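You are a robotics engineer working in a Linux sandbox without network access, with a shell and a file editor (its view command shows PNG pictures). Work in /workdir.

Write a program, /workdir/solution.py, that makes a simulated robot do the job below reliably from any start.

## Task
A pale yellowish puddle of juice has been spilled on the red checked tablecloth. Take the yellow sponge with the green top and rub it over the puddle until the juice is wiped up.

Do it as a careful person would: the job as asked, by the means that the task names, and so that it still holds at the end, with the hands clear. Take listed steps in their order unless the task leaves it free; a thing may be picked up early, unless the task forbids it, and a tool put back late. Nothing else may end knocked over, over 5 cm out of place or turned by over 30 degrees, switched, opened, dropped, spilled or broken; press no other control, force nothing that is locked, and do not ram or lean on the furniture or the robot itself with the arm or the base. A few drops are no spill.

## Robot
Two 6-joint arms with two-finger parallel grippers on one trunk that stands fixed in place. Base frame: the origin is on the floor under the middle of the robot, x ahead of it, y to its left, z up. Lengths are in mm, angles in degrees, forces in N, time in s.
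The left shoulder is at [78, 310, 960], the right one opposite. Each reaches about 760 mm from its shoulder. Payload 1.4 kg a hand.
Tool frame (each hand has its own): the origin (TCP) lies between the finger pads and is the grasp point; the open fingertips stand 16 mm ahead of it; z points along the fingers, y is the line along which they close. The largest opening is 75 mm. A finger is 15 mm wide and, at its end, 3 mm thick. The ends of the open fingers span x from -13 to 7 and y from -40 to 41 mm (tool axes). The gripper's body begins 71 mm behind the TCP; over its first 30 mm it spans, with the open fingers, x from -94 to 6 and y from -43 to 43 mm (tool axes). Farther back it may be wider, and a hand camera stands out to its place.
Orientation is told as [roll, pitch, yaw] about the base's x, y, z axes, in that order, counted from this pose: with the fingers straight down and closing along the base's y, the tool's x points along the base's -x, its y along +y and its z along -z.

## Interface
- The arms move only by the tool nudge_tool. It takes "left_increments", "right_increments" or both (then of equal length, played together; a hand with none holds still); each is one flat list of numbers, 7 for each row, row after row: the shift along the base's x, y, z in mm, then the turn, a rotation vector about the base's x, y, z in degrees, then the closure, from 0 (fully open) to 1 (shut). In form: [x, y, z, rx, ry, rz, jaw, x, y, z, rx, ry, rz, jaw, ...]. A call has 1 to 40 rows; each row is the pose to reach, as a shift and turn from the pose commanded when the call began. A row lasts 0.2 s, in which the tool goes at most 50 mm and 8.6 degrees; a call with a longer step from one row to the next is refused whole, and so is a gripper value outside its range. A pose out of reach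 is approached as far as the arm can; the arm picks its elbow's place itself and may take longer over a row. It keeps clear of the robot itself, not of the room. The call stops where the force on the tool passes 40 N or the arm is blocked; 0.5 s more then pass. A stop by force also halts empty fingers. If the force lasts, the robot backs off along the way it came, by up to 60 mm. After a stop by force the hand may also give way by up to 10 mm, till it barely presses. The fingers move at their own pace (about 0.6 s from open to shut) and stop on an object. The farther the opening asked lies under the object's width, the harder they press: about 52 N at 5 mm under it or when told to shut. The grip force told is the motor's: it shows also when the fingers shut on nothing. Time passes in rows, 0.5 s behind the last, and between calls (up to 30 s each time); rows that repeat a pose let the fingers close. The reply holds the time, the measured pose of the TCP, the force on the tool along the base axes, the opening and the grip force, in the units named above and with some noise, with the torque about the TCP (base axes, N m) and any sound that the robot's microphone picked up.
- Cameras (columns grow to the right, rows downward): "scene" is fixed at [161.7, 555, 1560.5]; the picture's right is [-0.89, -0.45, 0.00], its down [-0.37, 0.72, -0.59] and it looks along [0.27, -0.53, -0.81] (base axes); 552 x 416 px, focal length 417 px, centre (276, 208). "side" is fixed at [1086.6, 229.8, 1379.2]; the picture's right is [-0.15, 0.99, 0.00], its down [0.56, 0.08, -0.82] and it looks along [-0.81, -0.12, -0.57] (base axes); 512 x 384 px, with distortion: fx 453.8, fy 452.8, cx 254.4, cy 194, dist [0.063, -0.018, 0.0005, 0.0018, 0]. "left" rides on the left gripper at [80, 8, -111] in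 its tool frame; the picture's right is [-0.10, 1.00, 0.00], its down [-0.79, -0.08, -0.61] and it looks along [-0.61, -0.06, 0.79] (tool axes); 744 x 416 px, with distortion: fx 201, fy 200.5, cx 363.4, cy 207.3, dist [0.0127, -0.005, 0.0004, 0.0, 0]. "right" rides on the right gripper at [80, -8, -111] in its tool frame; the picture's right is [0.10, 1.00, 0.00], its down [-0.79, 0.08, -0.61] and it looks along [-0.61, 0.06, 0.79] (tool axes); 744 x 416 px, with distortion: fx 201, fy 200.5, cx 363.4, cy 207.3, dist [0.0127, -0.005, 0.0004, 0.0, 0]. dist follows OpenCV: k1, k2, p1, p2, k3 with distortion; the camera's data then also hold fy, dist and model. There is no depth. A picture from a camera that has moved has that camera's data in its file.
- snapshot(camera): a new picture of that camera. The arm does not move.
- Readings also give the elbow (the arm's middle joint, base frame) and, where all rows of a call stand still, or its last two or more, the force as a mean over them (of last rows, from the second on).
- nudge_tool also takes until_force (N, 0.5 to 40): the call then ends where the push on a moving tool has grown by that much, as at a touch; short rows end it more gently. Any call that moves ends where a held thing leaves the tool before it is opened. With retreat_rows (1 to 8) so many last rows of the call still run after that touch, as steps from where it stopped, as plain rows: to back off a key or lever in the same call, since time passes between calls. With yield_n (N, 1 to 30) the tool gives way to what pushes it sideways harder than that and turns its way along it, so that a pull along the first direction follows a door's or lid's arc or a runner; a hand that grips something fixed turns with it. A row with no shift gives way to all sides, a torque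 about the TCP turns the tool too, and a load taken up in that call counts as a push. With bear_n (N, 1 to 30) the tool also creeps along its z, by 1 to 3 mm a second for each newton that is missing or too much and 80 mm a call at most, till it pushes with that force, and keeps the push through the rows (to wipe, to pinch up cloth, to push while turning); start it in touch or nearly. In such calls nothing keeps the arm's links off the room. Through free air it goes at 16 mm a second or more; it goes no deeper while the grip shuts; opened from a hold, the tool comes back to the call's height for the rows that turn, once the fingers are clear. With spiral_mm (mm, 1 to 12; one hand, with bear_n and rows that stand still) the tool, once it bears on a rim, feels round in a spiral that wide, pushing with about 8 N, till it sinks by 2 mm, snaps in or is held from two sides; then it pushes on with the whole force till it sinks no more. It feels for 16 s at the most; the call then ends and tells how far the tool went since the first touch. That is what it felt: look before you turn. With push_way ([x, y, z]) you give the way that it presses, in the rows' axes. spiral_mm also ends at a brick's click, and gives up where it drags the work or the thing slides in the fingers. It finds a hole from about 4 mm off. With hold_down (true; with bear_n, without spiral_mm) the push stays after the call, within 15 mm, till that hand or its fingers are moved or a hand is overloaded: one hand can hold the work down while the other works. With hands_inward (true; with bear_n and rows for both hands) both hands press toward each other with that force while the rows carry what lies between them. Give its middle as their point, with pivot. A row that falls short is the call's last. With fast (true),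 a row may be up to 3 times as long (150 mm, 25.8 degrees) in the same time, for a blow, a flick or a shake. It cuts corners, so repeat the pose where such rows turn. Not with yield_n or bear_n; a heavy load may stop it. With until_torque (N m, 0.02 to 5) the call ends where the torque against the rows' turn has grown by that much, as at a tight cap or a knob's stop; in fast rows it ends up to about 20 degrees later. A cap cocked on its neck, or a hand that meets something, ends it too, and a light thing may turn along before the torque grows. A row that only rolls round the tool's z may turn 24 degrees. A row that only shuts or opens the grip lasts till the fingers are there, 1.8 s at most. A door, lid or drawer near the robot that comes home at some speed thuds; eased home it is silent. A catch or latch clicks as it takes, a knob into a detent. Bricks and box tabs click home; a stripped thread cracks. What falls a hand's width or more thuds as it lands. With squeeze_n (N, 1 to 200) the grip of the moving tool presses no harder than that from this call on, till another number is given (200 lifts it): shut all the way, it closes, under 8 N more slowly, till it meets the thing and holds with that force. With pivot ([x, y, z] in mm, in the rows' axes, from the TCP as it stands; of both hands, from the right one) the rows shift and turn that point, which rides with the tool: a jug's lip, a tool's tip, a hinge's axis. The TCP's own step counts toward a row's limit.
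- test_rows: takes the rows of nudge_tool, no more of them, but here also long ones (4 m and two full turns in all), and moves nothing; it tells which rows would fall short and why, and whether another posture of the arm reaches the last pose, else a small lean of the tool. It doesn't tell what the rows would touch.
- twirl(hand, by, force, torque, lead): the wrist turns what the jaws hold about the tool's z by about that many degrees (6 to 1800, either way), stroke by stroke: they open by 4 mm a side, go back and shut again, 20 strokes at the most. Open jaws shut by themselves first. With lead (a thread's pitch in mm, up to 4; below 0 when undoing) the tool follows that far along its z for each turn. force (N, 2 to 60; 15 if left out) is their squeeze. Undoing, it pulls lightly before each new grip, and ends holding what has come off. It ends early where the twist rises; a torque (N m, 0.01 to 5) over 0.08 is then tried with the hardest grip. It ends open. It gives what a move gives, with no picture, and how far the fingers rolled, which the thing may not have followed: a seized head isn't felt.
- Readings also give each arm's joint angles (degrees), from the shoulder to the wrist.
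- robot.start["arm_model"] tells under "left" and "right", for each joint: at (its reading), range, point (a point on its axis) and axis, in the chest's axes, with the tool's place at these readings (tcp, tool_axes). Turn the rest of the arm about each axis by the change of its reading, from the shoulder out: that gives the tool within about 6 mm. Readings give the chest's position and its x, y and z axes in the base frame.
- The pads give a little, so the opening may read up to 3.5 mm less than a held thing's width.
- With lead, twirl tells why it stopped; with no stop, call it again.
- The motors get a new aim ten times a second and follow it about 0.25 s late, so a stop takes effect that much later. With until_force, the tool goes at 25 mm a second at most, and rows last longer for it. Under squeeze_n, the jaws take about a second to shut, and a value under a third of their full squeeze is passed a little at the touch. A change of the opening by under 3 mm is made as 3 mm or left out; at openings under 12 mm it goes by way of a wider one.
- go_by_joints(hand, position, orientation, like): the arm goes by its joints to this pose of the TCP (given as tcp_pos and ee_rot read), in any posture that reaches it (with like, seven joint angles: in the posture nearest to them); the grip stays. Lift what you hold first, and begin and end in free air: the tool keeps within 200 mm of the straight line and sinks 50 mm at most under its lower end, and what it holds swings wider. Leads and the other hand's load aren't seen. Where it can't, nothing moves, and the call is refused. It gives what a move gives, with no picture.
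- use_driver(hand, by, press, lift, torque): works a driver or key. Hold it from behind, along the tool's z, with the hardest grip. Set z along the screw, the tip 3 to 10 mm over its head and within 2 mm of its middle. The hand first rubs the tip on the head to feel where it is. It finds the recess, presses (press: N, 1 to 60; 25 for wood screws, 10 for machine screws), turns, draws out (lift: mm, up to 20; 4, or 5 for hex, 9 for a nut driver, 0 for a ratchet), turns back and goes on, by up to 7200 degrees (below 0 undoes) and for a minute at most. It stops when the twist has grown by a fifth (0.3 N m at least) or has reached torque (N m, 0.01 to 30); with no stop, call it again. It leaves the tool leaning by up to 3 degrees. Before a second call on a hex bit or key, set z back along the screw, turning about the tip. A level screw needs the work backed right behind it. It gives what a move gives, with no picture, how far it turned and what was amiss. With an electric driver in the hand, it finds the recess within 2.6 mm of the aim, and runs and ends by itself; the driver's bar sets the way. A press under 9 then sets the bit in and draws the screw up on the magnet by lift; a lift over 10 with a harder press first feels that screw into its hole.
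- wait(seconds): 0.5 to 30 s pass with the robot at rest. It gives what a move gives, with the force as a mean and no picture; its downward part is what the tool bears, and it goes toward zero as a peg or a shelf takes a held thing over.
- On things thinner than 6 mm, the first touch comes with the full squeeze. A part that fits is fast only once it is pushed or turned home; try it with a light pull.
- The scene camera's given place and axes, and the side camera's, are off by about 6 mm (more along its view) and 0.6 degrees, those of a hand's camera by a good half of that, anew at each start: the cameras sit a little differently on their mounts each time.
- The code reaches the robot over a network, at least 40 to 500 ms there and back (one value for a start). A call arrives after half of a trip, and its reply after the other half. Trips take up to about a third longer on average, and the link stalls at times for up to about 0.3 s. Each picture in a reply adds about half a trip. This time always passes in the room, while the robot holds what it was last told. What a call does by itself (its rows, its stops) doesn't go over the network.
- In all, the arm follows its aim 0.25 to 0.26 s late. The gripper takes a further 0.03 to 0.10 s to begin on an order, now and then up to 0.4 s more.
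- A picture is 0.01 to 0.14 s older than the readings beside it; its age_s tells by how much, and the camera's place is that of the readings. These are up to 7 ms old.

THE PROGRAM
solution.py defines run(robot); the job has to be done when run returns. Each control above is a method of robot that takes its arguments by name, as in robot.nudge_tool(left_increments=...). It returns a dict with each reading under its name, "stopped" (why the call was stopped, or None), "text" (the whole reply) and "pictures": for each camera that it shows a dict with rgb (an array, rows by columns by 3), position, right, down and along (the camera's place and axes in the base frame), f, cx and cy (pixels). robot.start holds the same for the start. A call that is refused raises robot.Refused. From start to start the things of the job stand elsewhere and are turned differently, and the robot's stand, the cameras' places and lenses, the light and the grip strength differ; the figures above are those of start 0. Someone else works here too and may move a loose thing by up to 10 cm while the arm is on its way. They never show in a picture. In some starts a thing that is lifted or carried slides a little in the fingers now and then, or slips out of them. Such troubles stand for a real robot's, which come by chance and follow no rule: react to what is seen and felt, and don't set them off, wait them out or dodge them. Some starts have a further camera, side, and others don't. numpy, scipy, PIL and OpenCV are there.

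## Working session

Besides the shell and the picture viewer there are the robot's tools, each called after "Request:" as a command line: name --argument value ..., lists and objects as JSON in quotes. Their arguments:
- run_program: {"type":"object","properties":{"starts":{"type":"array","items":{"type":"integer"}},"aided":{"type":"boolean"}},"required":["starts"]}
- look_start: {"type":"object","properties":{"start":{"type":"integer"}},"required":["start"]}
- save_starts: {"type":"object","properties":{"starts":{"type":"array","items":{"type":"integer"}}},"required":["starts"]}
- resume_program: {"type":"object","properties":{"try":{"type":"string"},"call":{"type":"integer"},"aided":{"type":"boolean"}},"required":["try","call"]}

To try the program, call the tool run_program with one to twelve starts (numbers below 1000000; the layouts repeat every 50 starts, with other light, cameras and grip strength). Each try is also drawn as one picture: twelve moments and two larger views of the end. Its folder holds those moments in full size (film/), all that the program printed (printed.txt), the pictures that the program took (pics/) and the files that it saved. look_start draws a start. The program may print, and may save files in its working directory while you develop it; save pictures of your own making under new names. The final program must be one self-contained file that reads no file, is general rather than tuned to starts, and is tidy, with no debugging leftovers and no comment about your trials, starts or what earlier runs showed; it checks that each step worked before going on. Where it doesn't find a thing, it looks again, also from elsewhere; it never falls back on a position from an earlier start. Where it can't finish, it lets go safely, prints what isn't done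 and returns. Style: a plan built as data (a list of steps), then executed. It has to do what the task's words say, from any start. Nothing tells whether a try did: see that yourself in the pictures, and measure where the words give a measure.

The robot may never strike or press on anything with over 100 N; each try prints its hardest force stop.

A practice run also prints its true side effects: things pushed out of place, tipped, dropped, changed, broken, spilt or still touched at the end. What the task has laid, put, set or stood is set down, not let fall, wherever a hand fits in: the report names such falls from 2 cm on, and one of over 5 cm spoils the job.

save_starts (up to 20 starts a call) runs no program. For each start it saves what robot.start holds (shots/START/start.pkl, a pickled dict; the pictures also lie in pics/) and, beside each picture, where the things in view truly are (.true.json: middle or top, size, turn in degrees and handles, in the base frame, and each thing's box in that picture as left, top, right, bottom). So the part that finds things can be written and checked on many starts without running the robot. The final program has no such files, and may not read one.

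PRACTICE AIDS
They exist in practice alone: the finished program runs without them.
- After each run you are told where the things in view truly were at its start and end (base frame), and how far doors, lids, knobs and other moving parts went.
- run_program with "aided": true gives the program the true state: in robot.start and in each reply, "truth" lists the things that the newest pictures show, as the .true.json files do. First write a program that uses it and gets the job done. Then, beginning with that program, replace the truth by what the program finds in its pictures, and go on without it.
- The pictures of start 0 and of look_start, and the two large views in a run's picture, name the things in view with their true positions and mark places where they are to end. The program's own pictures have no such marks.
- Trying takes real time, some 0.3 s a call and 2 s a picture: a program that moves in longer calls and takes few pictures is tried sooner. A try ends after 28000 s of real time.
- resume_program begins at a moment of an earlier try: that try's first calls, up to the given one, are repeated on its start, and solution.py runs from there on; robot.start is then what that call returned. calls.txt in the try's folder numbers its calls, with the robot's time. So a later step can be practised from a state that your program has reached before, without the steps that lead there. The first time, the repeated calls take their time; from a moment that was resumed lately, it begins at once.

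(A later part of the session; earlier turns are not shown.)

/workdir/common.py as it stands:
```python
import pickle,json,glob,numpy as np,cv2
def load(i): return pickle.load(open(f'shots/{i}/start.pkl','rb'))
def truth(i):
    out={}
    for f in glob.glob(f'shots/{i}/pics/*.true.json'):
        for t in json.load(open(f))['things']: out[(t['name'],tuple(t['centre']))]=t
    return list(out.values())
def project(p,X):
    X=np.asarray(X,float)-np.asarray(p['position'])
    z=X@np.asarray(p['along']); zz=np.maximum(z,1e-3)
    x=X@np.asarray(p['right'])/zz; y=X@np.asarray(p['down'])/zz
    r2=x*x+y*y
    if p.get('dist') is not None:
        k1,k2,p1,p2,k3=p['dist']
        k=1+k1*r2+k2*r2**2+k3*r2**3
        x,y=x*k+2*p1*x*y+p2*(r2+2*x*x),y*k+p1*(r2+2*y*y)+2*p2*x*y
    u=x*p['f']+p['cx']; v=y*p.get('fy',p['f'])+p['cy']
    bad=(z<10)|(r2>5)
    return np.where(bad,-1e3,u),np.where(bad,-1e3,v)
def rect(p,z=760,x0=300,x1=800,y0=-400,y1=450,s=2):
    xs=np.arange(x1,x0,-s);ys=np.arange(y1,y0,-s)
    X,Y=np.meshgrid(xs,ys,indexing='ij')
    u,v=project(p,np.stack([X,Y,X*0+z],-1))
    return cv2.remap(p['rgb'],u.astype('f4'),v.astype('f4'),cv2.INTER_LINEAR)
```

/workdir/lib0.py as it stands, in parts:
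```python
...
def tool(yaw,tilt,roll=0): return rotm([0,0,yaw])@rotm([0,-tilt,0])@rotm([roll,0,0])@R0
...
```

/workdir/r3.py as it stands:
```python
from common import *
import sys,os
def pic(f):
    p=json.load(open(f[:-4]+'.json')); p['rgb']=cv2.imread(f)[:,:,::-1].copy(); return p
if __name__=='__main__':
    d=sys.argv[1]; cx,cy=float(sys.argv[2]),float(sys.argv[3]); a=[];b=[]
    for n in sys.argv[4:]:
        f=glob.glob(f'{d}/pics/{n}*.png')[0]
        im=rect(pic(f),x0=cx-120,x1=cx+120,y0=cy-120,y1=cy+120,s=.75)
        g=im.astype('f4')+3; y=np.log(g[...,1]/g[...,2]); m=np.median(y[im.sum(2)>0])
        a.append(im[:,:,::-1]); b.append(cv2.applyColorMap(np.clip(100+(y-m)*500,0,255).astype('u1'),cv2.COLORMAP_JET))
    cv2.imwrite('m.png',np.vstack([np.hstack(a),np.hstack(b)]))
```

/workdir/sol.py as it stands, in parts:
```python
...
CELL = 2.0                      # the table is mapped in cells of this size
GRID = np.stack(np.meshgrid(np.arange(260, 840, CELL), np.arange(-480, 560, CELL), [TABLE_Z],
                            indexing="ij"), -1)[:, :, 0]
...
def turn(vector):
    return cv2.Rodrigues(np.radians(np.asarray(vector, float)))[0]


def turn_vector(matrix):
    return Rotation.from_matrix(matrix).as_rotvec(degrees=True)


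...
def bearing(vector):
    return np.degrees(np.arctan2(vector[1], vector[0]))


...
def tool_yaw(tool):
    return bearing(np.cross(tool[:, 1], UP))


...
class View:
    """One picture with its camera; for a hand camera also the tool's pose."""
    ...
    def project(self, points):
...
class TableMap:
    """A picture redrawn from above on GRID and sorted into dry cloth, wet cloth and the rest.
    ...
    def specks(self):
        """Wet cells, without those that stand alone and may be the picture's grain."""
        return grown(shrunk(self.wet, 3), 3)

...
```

```bash
cd /workdir && cut -c1-230 runs/008_start0/trace.txt | head -150
```

```text
[0.0] rise_to left 835.0 ->  @[351.8, 484.7, 948.1] [0.7, -0.2, 0.1] F[0.2, 0.5, 0.1] g75.0/0.1 
[2.0] move left [270.0, 520.0, 960.0] .. ->  @[272.0, 520.5, 958.6] [0.2, 0.4, 0.1] F[5.2, 2.7, 1.6] g75.0/0.1 
[2.0] rise_to right 835.0 ->  @[361.7, -229.2, 948.4] [0.3, 0.2, -0.1] F[-0.4, -0.1, -0.5] g75.0/0.0 
[3.9] move right [300.0, -400.0, 960.0] .. ->  @[302.6, -399.9, 958.7] [-0.3, 0.2, 0.1] F[5.8, -1.5, 2.3] g75.0/0.1 
[3.9] rise_to right 835.0 ->  @[302.6, -399.9, 958.7] [-0.3, 0.2, 0.1] F[5.8, -1.5, 2.3] g75.0/0.1 
[7.8] move right [515.6, -168.9, 865.0] .. ->  @[508.2, -172.5, 868.8] [0.7, -19.8, 16.1] F[-6.4, -1.8, -1.0] g75.0/0.1 
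[7.8] rise_to right 835.0 ->  @[508.2, -172.5, 868.8] [0.7, -19.8, 16.1] F[-6.4, -1.8, -1.0] g75.0/0.1 
[11.2] move right [300.0, -400.0, 960.0] .. ->  @[306.4, -395.4, 955.5] [-0.2, -0.6, -0.3] F[-1.9, 1.5, -2.0] g75.0/0.0 
[11.2] find_puddle -> (11064, [540.0, -157.0, 760.0])  
[11.2] find_sponge -> P(519,1,792.0,54)  
[11.2] plan -> park(left) pick_up(right,[P(519,1,792.0,54)]) wipe() lay_down(right,home) check_cloth() check_sponge()  
[16.3] move right [505.8, -17.4, 885.4] .. ->  @[504.6, -20.0, 892.3] [-0.7, -20.1, 53.8] F[-8.9, -4.6, -1.1] g75.0/0.1 
[16.3] measure_sponge right -> P(525,6,793.3,53)  
[19.3] move right [523.0, 4.0, 840.3] .. ->  @[523.2, 3.4, 842.5] [-0.1, -20.0, 53.9] F[-3.5, -3.0, 1.6] g75.0/0.0 
[19.3] measure_sponge right -> P(524,6,793.2,53)  
[20.7] move right [522.0, 4.0, 823.2] .. ->  @[522.7, 4.4, 822.5] [0.1, -20.2, 53.3] F[-7.9, -6.5, 0.3] g75.0/0.1 
[20.7] measure_sponge right -> P(523,6,792.8,53)  
[22.4] move right [521.2, 3.6, 795.8] ->  @[523.3, 4.9, 798.6] [-0.1, -20.5, 53.4] F[6.8, 2.6, 0.0] g75.0/0.0 
[23.6] move right [521.2, 3.6, 784.8] ->  @[521.5, 3.9, 784.8] [0.0, -20.5, 53.4] F[2.8, 0.5, 1.7] g75.0/0.1 
[26.0] set_opening right 36.0 ->  @[522.9, 4.2, 786.5] [-0.2, -20.8, 53.4] F[0.3, 0.5, -0.1] g38.2/7.1 
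[26.0] check_hold right ->  @[522.9, 4.2, 786.5] [-0.2, -20.8, 53.4] F[0.3, 0.5, -0.1] g38.2/7.1 [1.   0.87] Grasp(tilt=20, roll=0, back=0) 
   TEXT ["right joints allow a turn about the tool's z of: [140.0, -100.0]", 'stopped in row 1 (right hand): the held thing left the tool; the commanded pose is now the measured one']
[26.8] shift right [0.0, 0.0, 45.0] -> EXC @[522.2, 3.8, 788.2] [-0.1, -20.7, 53.4] F[-0.2, -0.3, -3.1] g36.0/8.3 
[26.8] rise_to right 816.5 -> EXC @[522.2, 3.8, 788.2] [-0.1, -20.7, 53.4] F[-0.2, -0.3, -3.1] g36.0/8.3 
[26.8] pick_up right [P(519,1,792.0,54)] -> EXC  (1.6s)
[28.8] set_opening left 75.0 ->  @[270.2, 519.4, 958.0] [0.1, 0.5, 0.1] F[-1.0, -0.4, 0.1] g75.0/0.0 
[28.8] rise_to left 845.0 ->  @[270.2, 519.4, 958.0] [0.1, 0.5, 0.1] F[-1.0, -0.4, 0.1] g75.0/0.0 
[29.8] move right [522.9, 3.8, 798.0] ->  @[521.9, 3.2, 790.2] [0.0, -20.4, 53.3] F[-0.5, -1.2, -1.0] g35.8/7.8 
[30.6] move right [522.9, 3.8, 787.0] ->  @[522.6, 4.0, 791.1] [-0.1, -20.6, 53.3] F[-1.8, -2.6, -0.2] g35.8/7.4 
[31.6] shift right [-0.0, -0.0, -8.0] ->  @[523.9, 4.4, 791.2] [-0.2, -20.9, 53.4] F[-0.6, -0.6, 0.2] g35.8/7.7 
[31.6] touch_down right ->  @[523.9, 4.4, 791.2] [-0.2, -20.9, 53.4] F[-0.6, -0.6, 0.2] g35.8/7.7 
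[39.4] set_opening right 75.0 ->  @[524.9, 5.6, 791.9] [-0.3, -21.1, 53.4] F[-6.6, -4.4, 0.3] g74.8/0.1 
[41.2] shift right [-12.5, -16.3, 68.1] ->  @[509.9, -10.8, 846.5] [0.1, -20.0, 53.1] F[2.0, 2.6, -0.5] g74.8/0.0 
[41.2] rise_to right 845.0 ->  @[509.9, -10.8, 846.5] [0.1, -20.0, 53.1] F[2.0, 2.6, -0.5] g74.8/0.0 
[41.2] let_go ->   
[41.2] rise_to right 835.0 ->  @[509.9, -10.8, 846.5] [0.1, -20.0, 53.1] F[2.0, 2.6, -0.5] g74.8/0.0 
[44.6] move right [300.0, -400.0, 960.0] .. ->  @[298.8, -397.8, 964.6] [0.2, 0.0, 0.0] F[1.1, 0.1, -1.5] g74.8/0.1 
[44.6] find_sponge -> P(523,6,792.8,53)  
[44.6] plan -> park(left) pick_up(right,[P(523,6,792.8,53)]) wipe() lay_down(right,home) check_cloth() check_sponge()  
[49.4] move right [508.9, -12.8, 886.2] .. ->  @[514.1, -17.7, 898.9] [-1.0, -21.2, 52.8] F[-10.2, -6.5, -1.3] g74.8/0.1 
[49.4] measure_sponge right -> P(528,8,792.7,53)  
[52.4] move right [526.6, 6.0, 839.7] .. ->  @[526.2, 5.9, 834.4] [0.3, -19.7, 53.8] F[-0.8, -0.9, 1.4] g74.8/0.1 
[52.4] measure_sponge right -> P(525,7,790.4,53)  
[53.8] move right [523.3, 4.5, 820.4] .. ->  @[521.8, 3.7, 810.5] [0.3, -19.3, 53.7] F[5.7, 3.4, 0.2] g74.8/0.0 
[53.8] measure_sponge right -> P(534,12,800.5,53)  
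[55.2] move right [531.6, 9.3, 830.5] .. ->  @[529.0, 10.3, 829.2] [-0.1, -24.2, 53.4] F[6.4, 4.7, 0.6] g74.8/0.0 
[55.2] measure_sponge right -> P(528,6,792.3,55)  
[56.3] move right [526.0, 3.8, 822.3] .. ->  @[529.9, 8.2, 840.8] [-0.3, -22.8, 55.0] F[-5.5, -2.8, 1.0] g74.8/0.1 
[56.3] measure_sponge right -> P(529,5,792.2,55)  
[58.4] move right [526.9, 3.1, 795.2] ->  @[525.0, 3.8, 793.2] [-0.1, -22.0, 55.0] F[0.3, 0.8, 1.9] g74.8/0.0 
[59.4] move right [526.9, 3.1, 784.2] ->  @[525.7, 2.6, 783.1] [-0.1, -21.8, 55.0] F[-7.1, -3.4, 3.0] g74.8/0.0 
[61.1] set_opening right 36.0 ->  @[526.8, 2.6, 783.0] [-0.1, -22.0, 54.9] F[1.0, 1.0, 2.2] g42.5/6.7 
[61.1] check_hold right ->  @[526.8, 2.6, 783.0] [-0.1, -22.0, 54.9] F[1.0, 1.0, 2.2] g42.5/6.7 [1.  0.9] Grasp(tilt=20, roll=0, back=0) 
   TEXT ["right joints allow a turn about the tool's z of: [140.0, -90.0]", 'stopped in row 2 (right hand): the held thing left the tool; the commanded pose is now the measured one']
[62.5] shift right [0.0, 0.0, 45.0] -> EXC @[525.3, 2.7, 787.7] [0.1, -21.6, 54.9] F[-0.2, -0.4, 0.1] g34.2/9.5 
[62.5] rise_to right 813.0 -> EXC @[525.3, 2.7, 787.7] [0.1, -21.6, 54.9] F[-0.2, -0.4, 0.1] g34.2/9.5 
[62.5] pick_up right [P(523,6,792.8,53)] -> EXC  (1.8s)
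[64.5] set_opening left 75.0 ->  @[270.2, 519.4, 958.0] [0.1, 0.5, 0.2] F[0.3, 1.6, -0.5] g75.0/0.0 
[64.5] rise_to left 845.0 ->  @[270.2, 519.4, 958.0] [0.1, 0.5, 0.2] F[0.3, 1.6, -0.5] g75.0/0.0 
[65.5] move right [525.3, 2.7, 798.0] ->  @[523.4, 1.0, 789.8] [0.4, -20.9, 54.8] F[-3.1, -1.3, -1.7] g34.2/8.8 
[66.3] move right [525.3, 2.7, 787.0] ->  @[527.0, 3.7, 796.0] [0.0, -21.7, 54.9] F[2.0, 0.2, -1.3] g34.2/8.7 
[67.3] shift right [-0.0, -0.0, -8.0] ->  @[528.7, 4.7, 795.3] [-0.2, -22.1, 55.0] F[-1.0, -1.0, 1.1] g34.2/8.7 
[67.3] touch_down right ->  @[528.7, 4.7, 795.3] [-0.2, -22.1, 55.0] F[-1.0, -1.0, 1.1] g34.2/8.7 
[69.9] set_opening right 75.0 ->  @[527.5, 4.5, 792.1] [-0.1, -22.0, 55.0] F[-5.3, -3.4, 0.9] g75.0/0.1 
[71.7] shift right [-12.3, -17.5, 67.9] ->  @[515.1, -11.9, 847.7] [0.2, -21.0, 54.8] F[4.1, 3.0, -0.3] g75.0/0.1 
[71.7] rise_to right 845.0 ->  @[515.1, -11.9, 847.7] [0.2, -21.0, 54.8] F[4.1, 3.0, -0.3] g75.0/0.1 
[71.7] let_go ->   
[71.7] rise_to right 835.0 ->  @[515.1, -11.9, 847.7] [0.2, -21.0, 54.8] F[4.1, 3.0, -0.3] g75.0/0.1 
[75.1] move right [300.0, -400.0, 960.0] .. ->  @[302.4, -401.0, 964.5] [0.1, -0.1, -0.2] F[0.5, 1.4, -2.0] g75.0/0.0 
[75.1] find_sponge -> P(529,5,792.2,55)  
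[75.1] plan -> park(left) pick_up(right,[P(523,6,792.8,53)]) wipe() lay_down(right,home) check_cloth() check_sponge()  
[80.0] move right [515.2, -13.7, 885.6] .. ->  @[514.1, -16.0, 896.4] [-0.6, -21.1, 54.8] F[-9.9, -7.7, -2.5] g75.0/0.0 
[80.0] measure_sponge right -> P(531,10,792.6,55)  (1.6s)
[83.5] move right [529.0, 6.9, 839.6] .. ->  @[528.4, 5.7, 837.0] [-0.4, -24.1, 56.0] F[-10.4, -6.8, -0.2] g75.0/0.1 
[83.5] measure_sponge right -> P(529,9,792.1,55)  
[84.8] move right [527.7, 6.5, 822.1] .. ->  @[529.2, 8.7, 820.7] [0.5, -20.9, 55.2] F[10.5, 6.3, 0.1] g75.0/0.0 
[84.8] measure_sponge right -> P(527,7,790.2,55)  
[86.6] move right [525.6, 4.7, 793.2] ->  @[523.0, 4.8, 787.7] [0.9, -20.2, 55.1] F[4.1, 3.2, 0.9] g75.0/0.1 
[87.6] move right [525.6, 4.7, 782.2] ->  @[524.3, 5.4, 787.6] [0.8, -20.4, 55.1] F[-4.1, -2.9, 0.5] g75.0/0.0 
[89.7] set_opening right 36.0 ->  @[525.8, 5.4, 790.1] [0.8, -20.4, 55.1] F[-0.4, -1.1, -0.6] g50.5/4.2 
[89.7] check_hold right ->  @[525.8, 5.4, 790.1] [0.8, -20.4, 55.1] F[-0.4, -1.1, -0.6] g50.5/4.2 [1.   0.92] Grasp(tilt=20, roll=0, back=0) 
   TEXT ["right joints allow a turn about the tool's z of: [140.0, -90.0]", 'stopped in row 3 (right hand): the held thing left the tool; the commanded pose is now the measured one']
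[91.2] shift right [0.0, 0.0, 45.0] -> EXC @[521.2, 2.6, 797.0] [1.3, -19.2, 54.9] F[0.2, 0.3, 0.0] g35.8/7.2 
[91.2] rise_to right 820.1 -> EXC @[521.2, 2.6, 797.0] [1.3, -19.2, 54.9] F[0.2, 0.3, 0.0] g35.8/7.2 
[91.2] pick_up right [P(523,6,792.8,53)] -> EXC  (2.0s)
[93.2] set_opening left 75.0 ->  @[270.1, 519.4, 958.0] [0.1, 0.5, 0.2] F[-0.6, -0.1, -0.8] g75.0/0.0 
[93.2] rise_to left 845.0 ->  @[270.1, 519.4, 958.0] [0.1, 0.5, 0.2] F[-0.6, -0.1, -0.8] g75.0/0.0 
[94.1] move right [521.0, 2.9, 798.0] ->  @[520.7, 3.7, 797.4] [1.3, -19.2, 55.0] F[-0.9, -1.1, -2.4] g35.8/7.0 
[95.1] move right [521.0, 2.9, 787.0] ->  @[522.1, 3.2, 793.6] [1.1, -19.6, 55.0] F[-1.1, 0.1, 1.0] g35.8/7.0 
[96.1] shift right [-0.0, -0.0, -8.0] ->  @[522.6, 3.9, 790.6] [1.0, -19.8, 55.0] F[0.3, 0.1, 3.1] g36.0/7.6 
[97.1] shift right [-0.0, -0.0, -8.0] ->  @[523.3, 3.3, 789.4] [1.0, -20.0, 55.0] F[-0.4, -0.6, 3.8] g36.0/7.7 
[97.1] touch_down right ->  @[523.3, 3.3, 789.4] [1.0, -20.0, 55.0] F[-0.4, -0.6, 3.8] g36.0/7.7 
[99.7] set_opening right 75.0 ->  @[522.8, 2.9, 776.8] [1.1, -19.8, 54.9] F[2.8, 2.1, 2.3] g75.0/0.1 
[101.9] shift right [-13.0, -20.9, 83.2] ->  @[508.0, -16.9, 847.5] [1.3, -18.9, 54.8] F[3.0, 2.4, -1.5] g75.0/0.1 
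[101.9] rise_to right 845.0 ->  @[508.0, -16.9, 847.5] [1.3, -18.9, 54.8] F[3.0, 2.4, -1.5] g75.0/0.1 
[101.9] let_go ->   
[101.9] rise_to right 835.0 ->  @[508.0, -16.9, 847.5] [1.3, -18.9, 54.8] F[3.0, 2.4, -1.5] g75.0/0.1 
[105.1] move right [300.0, -400.0, 960.0] .. ->  @[300.2, -399.7, 961.7] [0.3, 0.1, -0.1] F[2.8, -0.1, -0.5] g75.0/0.0 
[105.1] find_sponge -> P(527,7,790.2,55)  
[105.1] plan -> park(left) pick_up(right,[P(523,6,792.8,53)]) wipe() lay_down(right,home) check_cloth() check_sponge()  
[110.1] move right [513.8, -12.1, 883.5] .. ->  @[518.0, -15.2, 896.9] [-1.2, -21.2, 55.3] F[-6.3, -4.3, -0.2] g75.0/0.0 
[110.1] measure_sponge right -> P(528,9,792.9,55)  
[113.5] move right [526.3, 7.2, 839.9] .. ->  @[523.9, 5.3, 841.3] [0.4, -19.9, 55.5] F[-0.3, -1.0, 1.2] g75.0/0.0 
[113.5] measure_sponge right -> P(527,10,793.2,55)  
[114.8] move right [525.3, 7.5, 823.2] .. ->  @[525.4, 8.5, 821.3] [0.4, -19.8, 55.6] F[-3.0, -2.0, 0.8] g75.0/0.2 
[114.8] measure_sponge right -> P(527,9,792.9,55)  
[116.6] move right [525.6, 7.2, 795.9] ->  @[526.6, 9.0, 797.8] [0.3, -20.1, 55.6] F[-4.1, -2.8, 1.2] g75.0/0.0 
[117.8] move right [525.6, 7.2, 784.9] ->  @[525.7, 8.7, 784.0] [0.3, -19.9, 55.6] F[-2.8, -2.4, 0.9] g75.0/0.0 
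[120.2] set_opening right 36.0 ->  @[526.9, 9.3, 783.7] [0.0, -20.4, 55.6] F[-1.3, -1.1, 2.5] g37.2/9.4 
[120.2] check_hold right ->  @[526.9, 9.3, 783.7] [0.0, -20.4, 55.6] F[-1.3, -1.1, 2.5] g37.2/9.4 [1.   0.86] Grasp(tilt=20, roll=0, back=0) 
[121.9] shift right [0.0, 0.0, 45.0] ->  @[521.2, 5.2, 811.0] [1.0, -18.4, 55.2] F[-5.8, -2.7, -1.1] g37.0/7.5 
[121.9] rise_to right 813.7 ->  @[521.2, 5.2, 811.0] [1.0, -18.4, 55.2] F[-5.8, -2.7, -1.1] g37.0/7.5 
[121.9] check_hold right ->  @[521.2, 5.2, 811.0] [1.0, -18.4, 55.2] F[-5.8, -2.7, -1.1] g37.0/7.5 [1.   0.66] Grasp(tilt=20, roll=0, back=0) 
[121.9] pick_up right [P(523,6,792.8,53)] ->   (2.0s)
[124.3] move right [560.1, -70.7, 814.0] .. ->  @[559.2, -66.6, 817.1] [-0.8, -20.2, 9.1] F[-6.2, -2.8, -1.4] g37.0/7.6 
[124.3] check_hold right ->  @[559.2, -66.6, 817.1] [-0.8, -20.2, 9.1] F[-6.2, -2.8, -1.4] g37.0/7.6 [1.   0.66] Grasp(tilt=20, roll=0, back=0) 
[125.6] move right [560.1, -70.7, 798.0] ->  @[561.7, -70.3, 805.7] [-0.6, -20.8, 8.6] F[0.4, 1.0, 0.1] g37.0/8.1 
[127.0] move right [560.1, -70.7, 787.0] ->  @[563.8, -69.6, 794.7] [-0.3, -21.7, 8.4] F[0.9, -0.4, 1.8] g37.0/7.5 
[128.1] shift right [-0.0, -0.0, -8.0] ->  @[563.3, -69.6, 787.7] [-0.3, -21.7, 8.4] F[-2.5, -0.4, 1.7] g37.0/7.8 
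[129.1] shift right [-0.0, -0.0, -8.0] ->  @[564.4, -69.3, 784.3] [-0.2, -22.1, 8.4] F[1.1, 1.0, 3.3] g37.2/7.8 
[129.1] touch_down right ->  @[564.4, -69.3, 784.3] [-0.2, -22.1, 8.4] F[1.1, 1.0, 3.3] g37.2/7.8 
[130.1] shift right [-0.0, -0.0, -5.0] ->  @[564.7, -69.0, 782.5] [-0.1, -22.2, 8.3] F[0.2, 0.6, 4.9] g37.2/8.3 
   stroke [590.2, -204.9, 778.1] [4.2, -24.2, 8.7] [4.5, 5.7, 2.2] 37.2 8.4
   stroke [551.8, -98.6, 780.6] [-4.3, -23.4, 8.4] [-9.1, -9.0, 4.4] 37.2 8.6
   stroke [555.0, -213.2, 777.6] [4.1, -24.9, 8.5] [1.7, 5.5, 2.2] 37.2 8.1
   stroke [512.7, -106.3, 779.6] [-5.1, -23.4, 8.5] [-4.1, -7.0, 3.7] 37.2 8.1
   stroke [533.2, -214.3, 776.2] [4.6, -24.4, 8.5] [2.4, 5.8, 2.0] 37.2 8.9
   stroke [531.6, -104.3, 779.8] [-4.7, -23.1, 8.4] [-5.2, -7.2, 4.1] 37.2 8.0
   stroke [567.3, -207.9, 776.4] [4.6, -23.2, 8.7] [3.9, 6.0, 3.4] 37.2 8.8
   stroke [571.1, -96.3, 780.8] [-4.1, -23.1, 8.3] [-9.5, -9.7, 3.3] 37.2 8.5
   stroke [590.8, -205.9, 777.8] [4.1, -24.3, 8.7] [5.5, 5.9, 1.3] 37.2 8.4
   stroke [550.7, -98.3, 780.5] [-4.1, -23.2, 8.4] [-8.1, -8.0, 3.2] 37.2 8.1
   stroke [554.0, -212.9, 777.2] [4.2, -24.6, 8.6] [2.0, 4.9, 1.3] 37.2 8.7
   stroke [512.3, -105.7, 779.5] [-4.9, -23.5, 8.5] [-4.5, -6.8, 3.3] 37.2 8.9
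[186.2] shift right [0.0, 0.0, 45.0] ->  @[494.3, -89.2, 800.7] [-1.8, -19.9, 8.9] F[1.6, -0.9, -2.9] g37.0/7.9 
[187.2] shift right [0.0, 0.0, 23.8] ->  @[495.7, -88.3, 824.7] [-1.6, -20.0, 8.9] F[0.0, -0.6, -2.5] g37.0/8.3 
[187.2] rise_to right 809.5 ->  @[495.7, -88.3, 824.7] [-1.6, -20.0, 8.9] F[0.0, -0.6, -2.5] g37.0/8.3 
[187.2] wipe ->   
[189.4] move right [521.2, 3.6, 814.8] .. ->  @[525.7, 6.8, 829.4] [0.7, -21.1, 52.0] F[1.1, -1.1, 1.5] g37.0/8.2 
[189.4] check_hold right ->  @[525.7, 6.8, 829.4] [0.7, -21.1, 52.0] F[1.1, -1.1, 1.5] g37.0/8.2 [1.   0.68] Grasp(tilt=20, roll=0, back=0) 
[190.9] move right [521.2, 3.6, 798.8] ->  @[520.0, 4.0, 793.5] [0.7, -20.8, 52.4] F[7.6, 3.8, -0.3] g37.0/8.6 
[191.8] move right [521.2, 3.6, 787.8] ->  @[521.3, 4.9, 793.0] [0.6, -21.2, 52.6] F[-1.7, -1.3, 0.3] g37.0/8.6 
[192.8] shift right [-0.0, -0.0, -8.0] ->  @[522.2, 5.1, 789.3] [0.4, -21.5, 52.7] F[-0.4, 0.4, 0.6] g37.0/7.5 
[193.8] shift right [-0.0, -0.0, -8.0] ->  @[523.0, 5.4, 785.5] [0.3, -21.7, 52.7] F[-2.5, -2.2, 1.8] g37.2/8.1 
[193.8] touch_down right ->  @[523.0, 5.4, 785.5] [0.3, -21.7, 52.7] F[-2.5, -2.2, 1.8] g37.2/8.1 
[196.8] set_opening right 75.0 ->  @[522.2, 5.7, 777.6] [0.5, -21.4, 52.7] F[-5.0, -3.0, 0.5] g74.8/0.1 
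[198.9] shift right [-15.5, -21.4, 82.4] ->  @[502.8, -14.8, 847.1] [0.8, -20.4, 52.5] F[-0.5, 0.8, -1.8] g74.8/0.0 
[198.9] rise_to right 845.0 ->  @[502.8, -14.8, 847.1] [0.8, -20.4, 52.5] F[-0.5, 0.8, -1.8] g74.8/0.0 
[198.9] lay_down right home ->   
[198.9] rise_to right 835.0 ->  @[502.8, -14.8, 847.1] [0.8, -20.4, 52.5] F[-0.5, 0.8, -1.8] g74.8/0.0 
```

View /workdir/runs/008_start0/film.png

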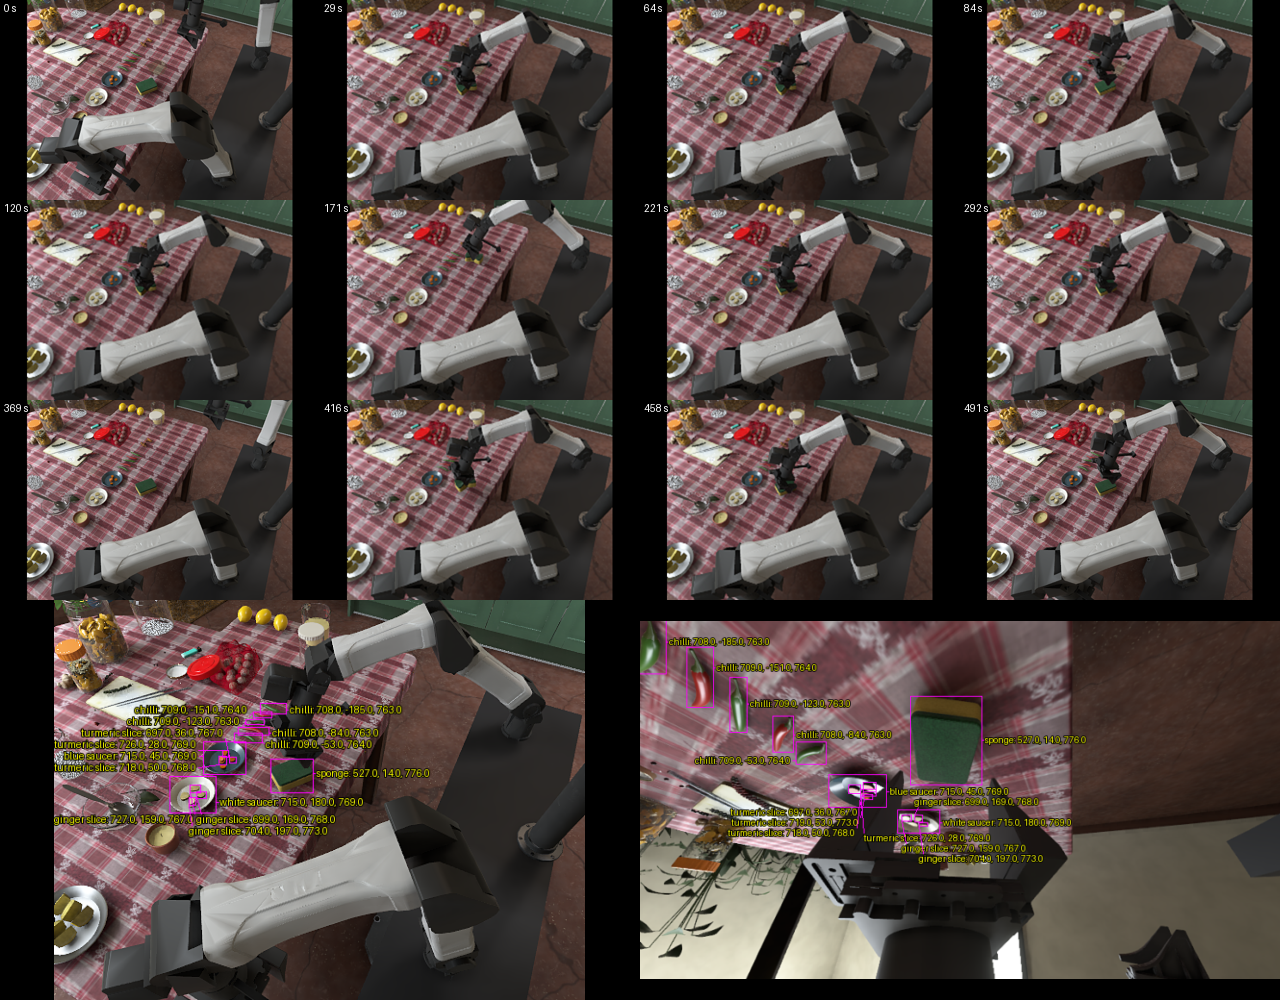

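```bash
cd /workdir && cat > t7.py <<'E'
# rectified views + tint + specks for the checks of a run
from r3 import *
import sol,re
from sol import *
def view(f):
    p=pic(f); v=View(p)
    if f.endswith(('right.png','left.png')):
        h=f[:-4].split('_')[-1]; off=np.array([80,8 if h=='left' else -8,-111.]); s=1 if h=='left' else -1
        A=np.array([[-.10*s,1,0],[-.79,-.08*s,-.61],[-.61,-.06*s,.79]]); R=turn(turn_vector(v.axes.T@A)); v.tool=(v.position-R@off,R)
    return v
def tiles(f,c,W=150):
    v=view(f); T=TableMap(v)
    i,j=((np.array(c)-GRID[0,0,:2])/CELL).astype(int); w=W//2; sl=np.s_[max(i-w,0):max(i-w,0)+2*w,j-w:j+w]
    im=cv2.remap(v.rgb,v.project(GRID).astype('f4'),None,1)[sl].clip(0,255).astype('u1')[:,:,::-1].copy()
    t=cv2.applyColorMap(np.clip(100+T.tint[sl]*1000,0,255).astype('u1'),cv2.COLORMAP_JET); t[~T.seen[sl]]=0
    m=im//2; m[T.specks()[sl]]=(0,255,255); m[T.things[sl]]=(0,0,255); m[T.sponge[sl]]=(0,255,0)
    o=cv2.resize(np.vstack([x[::-1,::-1] for x in(im,t,m)]),None,fx=1.4,fy=1.4); cv2.putText(o,f.split('/')[1][3:]+' '+f.split('/')[-1][:-4],(2,12),0,.45,(255,255,255)); return o
def checks(d):
    fs=sorted(glob.glob(d+'/pics/*.png')); out=[]
    calls=[l.split() for l in open(d+'/calls.txt')]
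    for k,f in enumerate(fs):
        if f.endswith('right.png') and k>3:
            v=view(f)
            if abs(v.tool[0][2]-868)<22 and v.tool[0][1]<-45 and abs(bearing(v.tool[0]-[60,-300,0])-tool_yaw(v.tool[1]))<4: out.append(k)
    return fs,out
def centre(d):
    return eval(re.search(r'find_puddle -> \(\d+, (\[.*?\])',open(d+'/trace.txt').read()).group(1))[:2]
if __name__=='__main__':
    rows=[]
    for d in sys.argv[1:]:
        fs,ks=checks(d); c=centre(d); sel=fs[4:ks[0]+1]+[f for k in ks[1:3] for f in fs[k:k+3]]
        r=[tiles(f,c) for f in sel[:9]]; r+=[r[0]*0]*(9-len(r)); rows.append(np.hstack(r))
    cv2.imwrite('m.png',np.vstack(rows))
E
python3 t7.py runs/008_start0 runs/008_start1 runs/008_start3; grep -h check_cloth runs/008_start*/trace.txt | grep -v plan
```

```text
[204.4] check_cloth -> (96, [477.0, -52.0, 760.0])  
[300.0] check_cloth -> (32, [479.0, -48.0, 760.0])  
[369.3] check_cloth -> (24, [479.0, -48.0, 760.0])  
[429.3] check_cloth -> (68, [479.0, -50.0, 760.0])  (1.6s)
[178.2] check_cloth -> (0, None)  
[312.1] check_cloth -> (0, None)  (1.5s)
```

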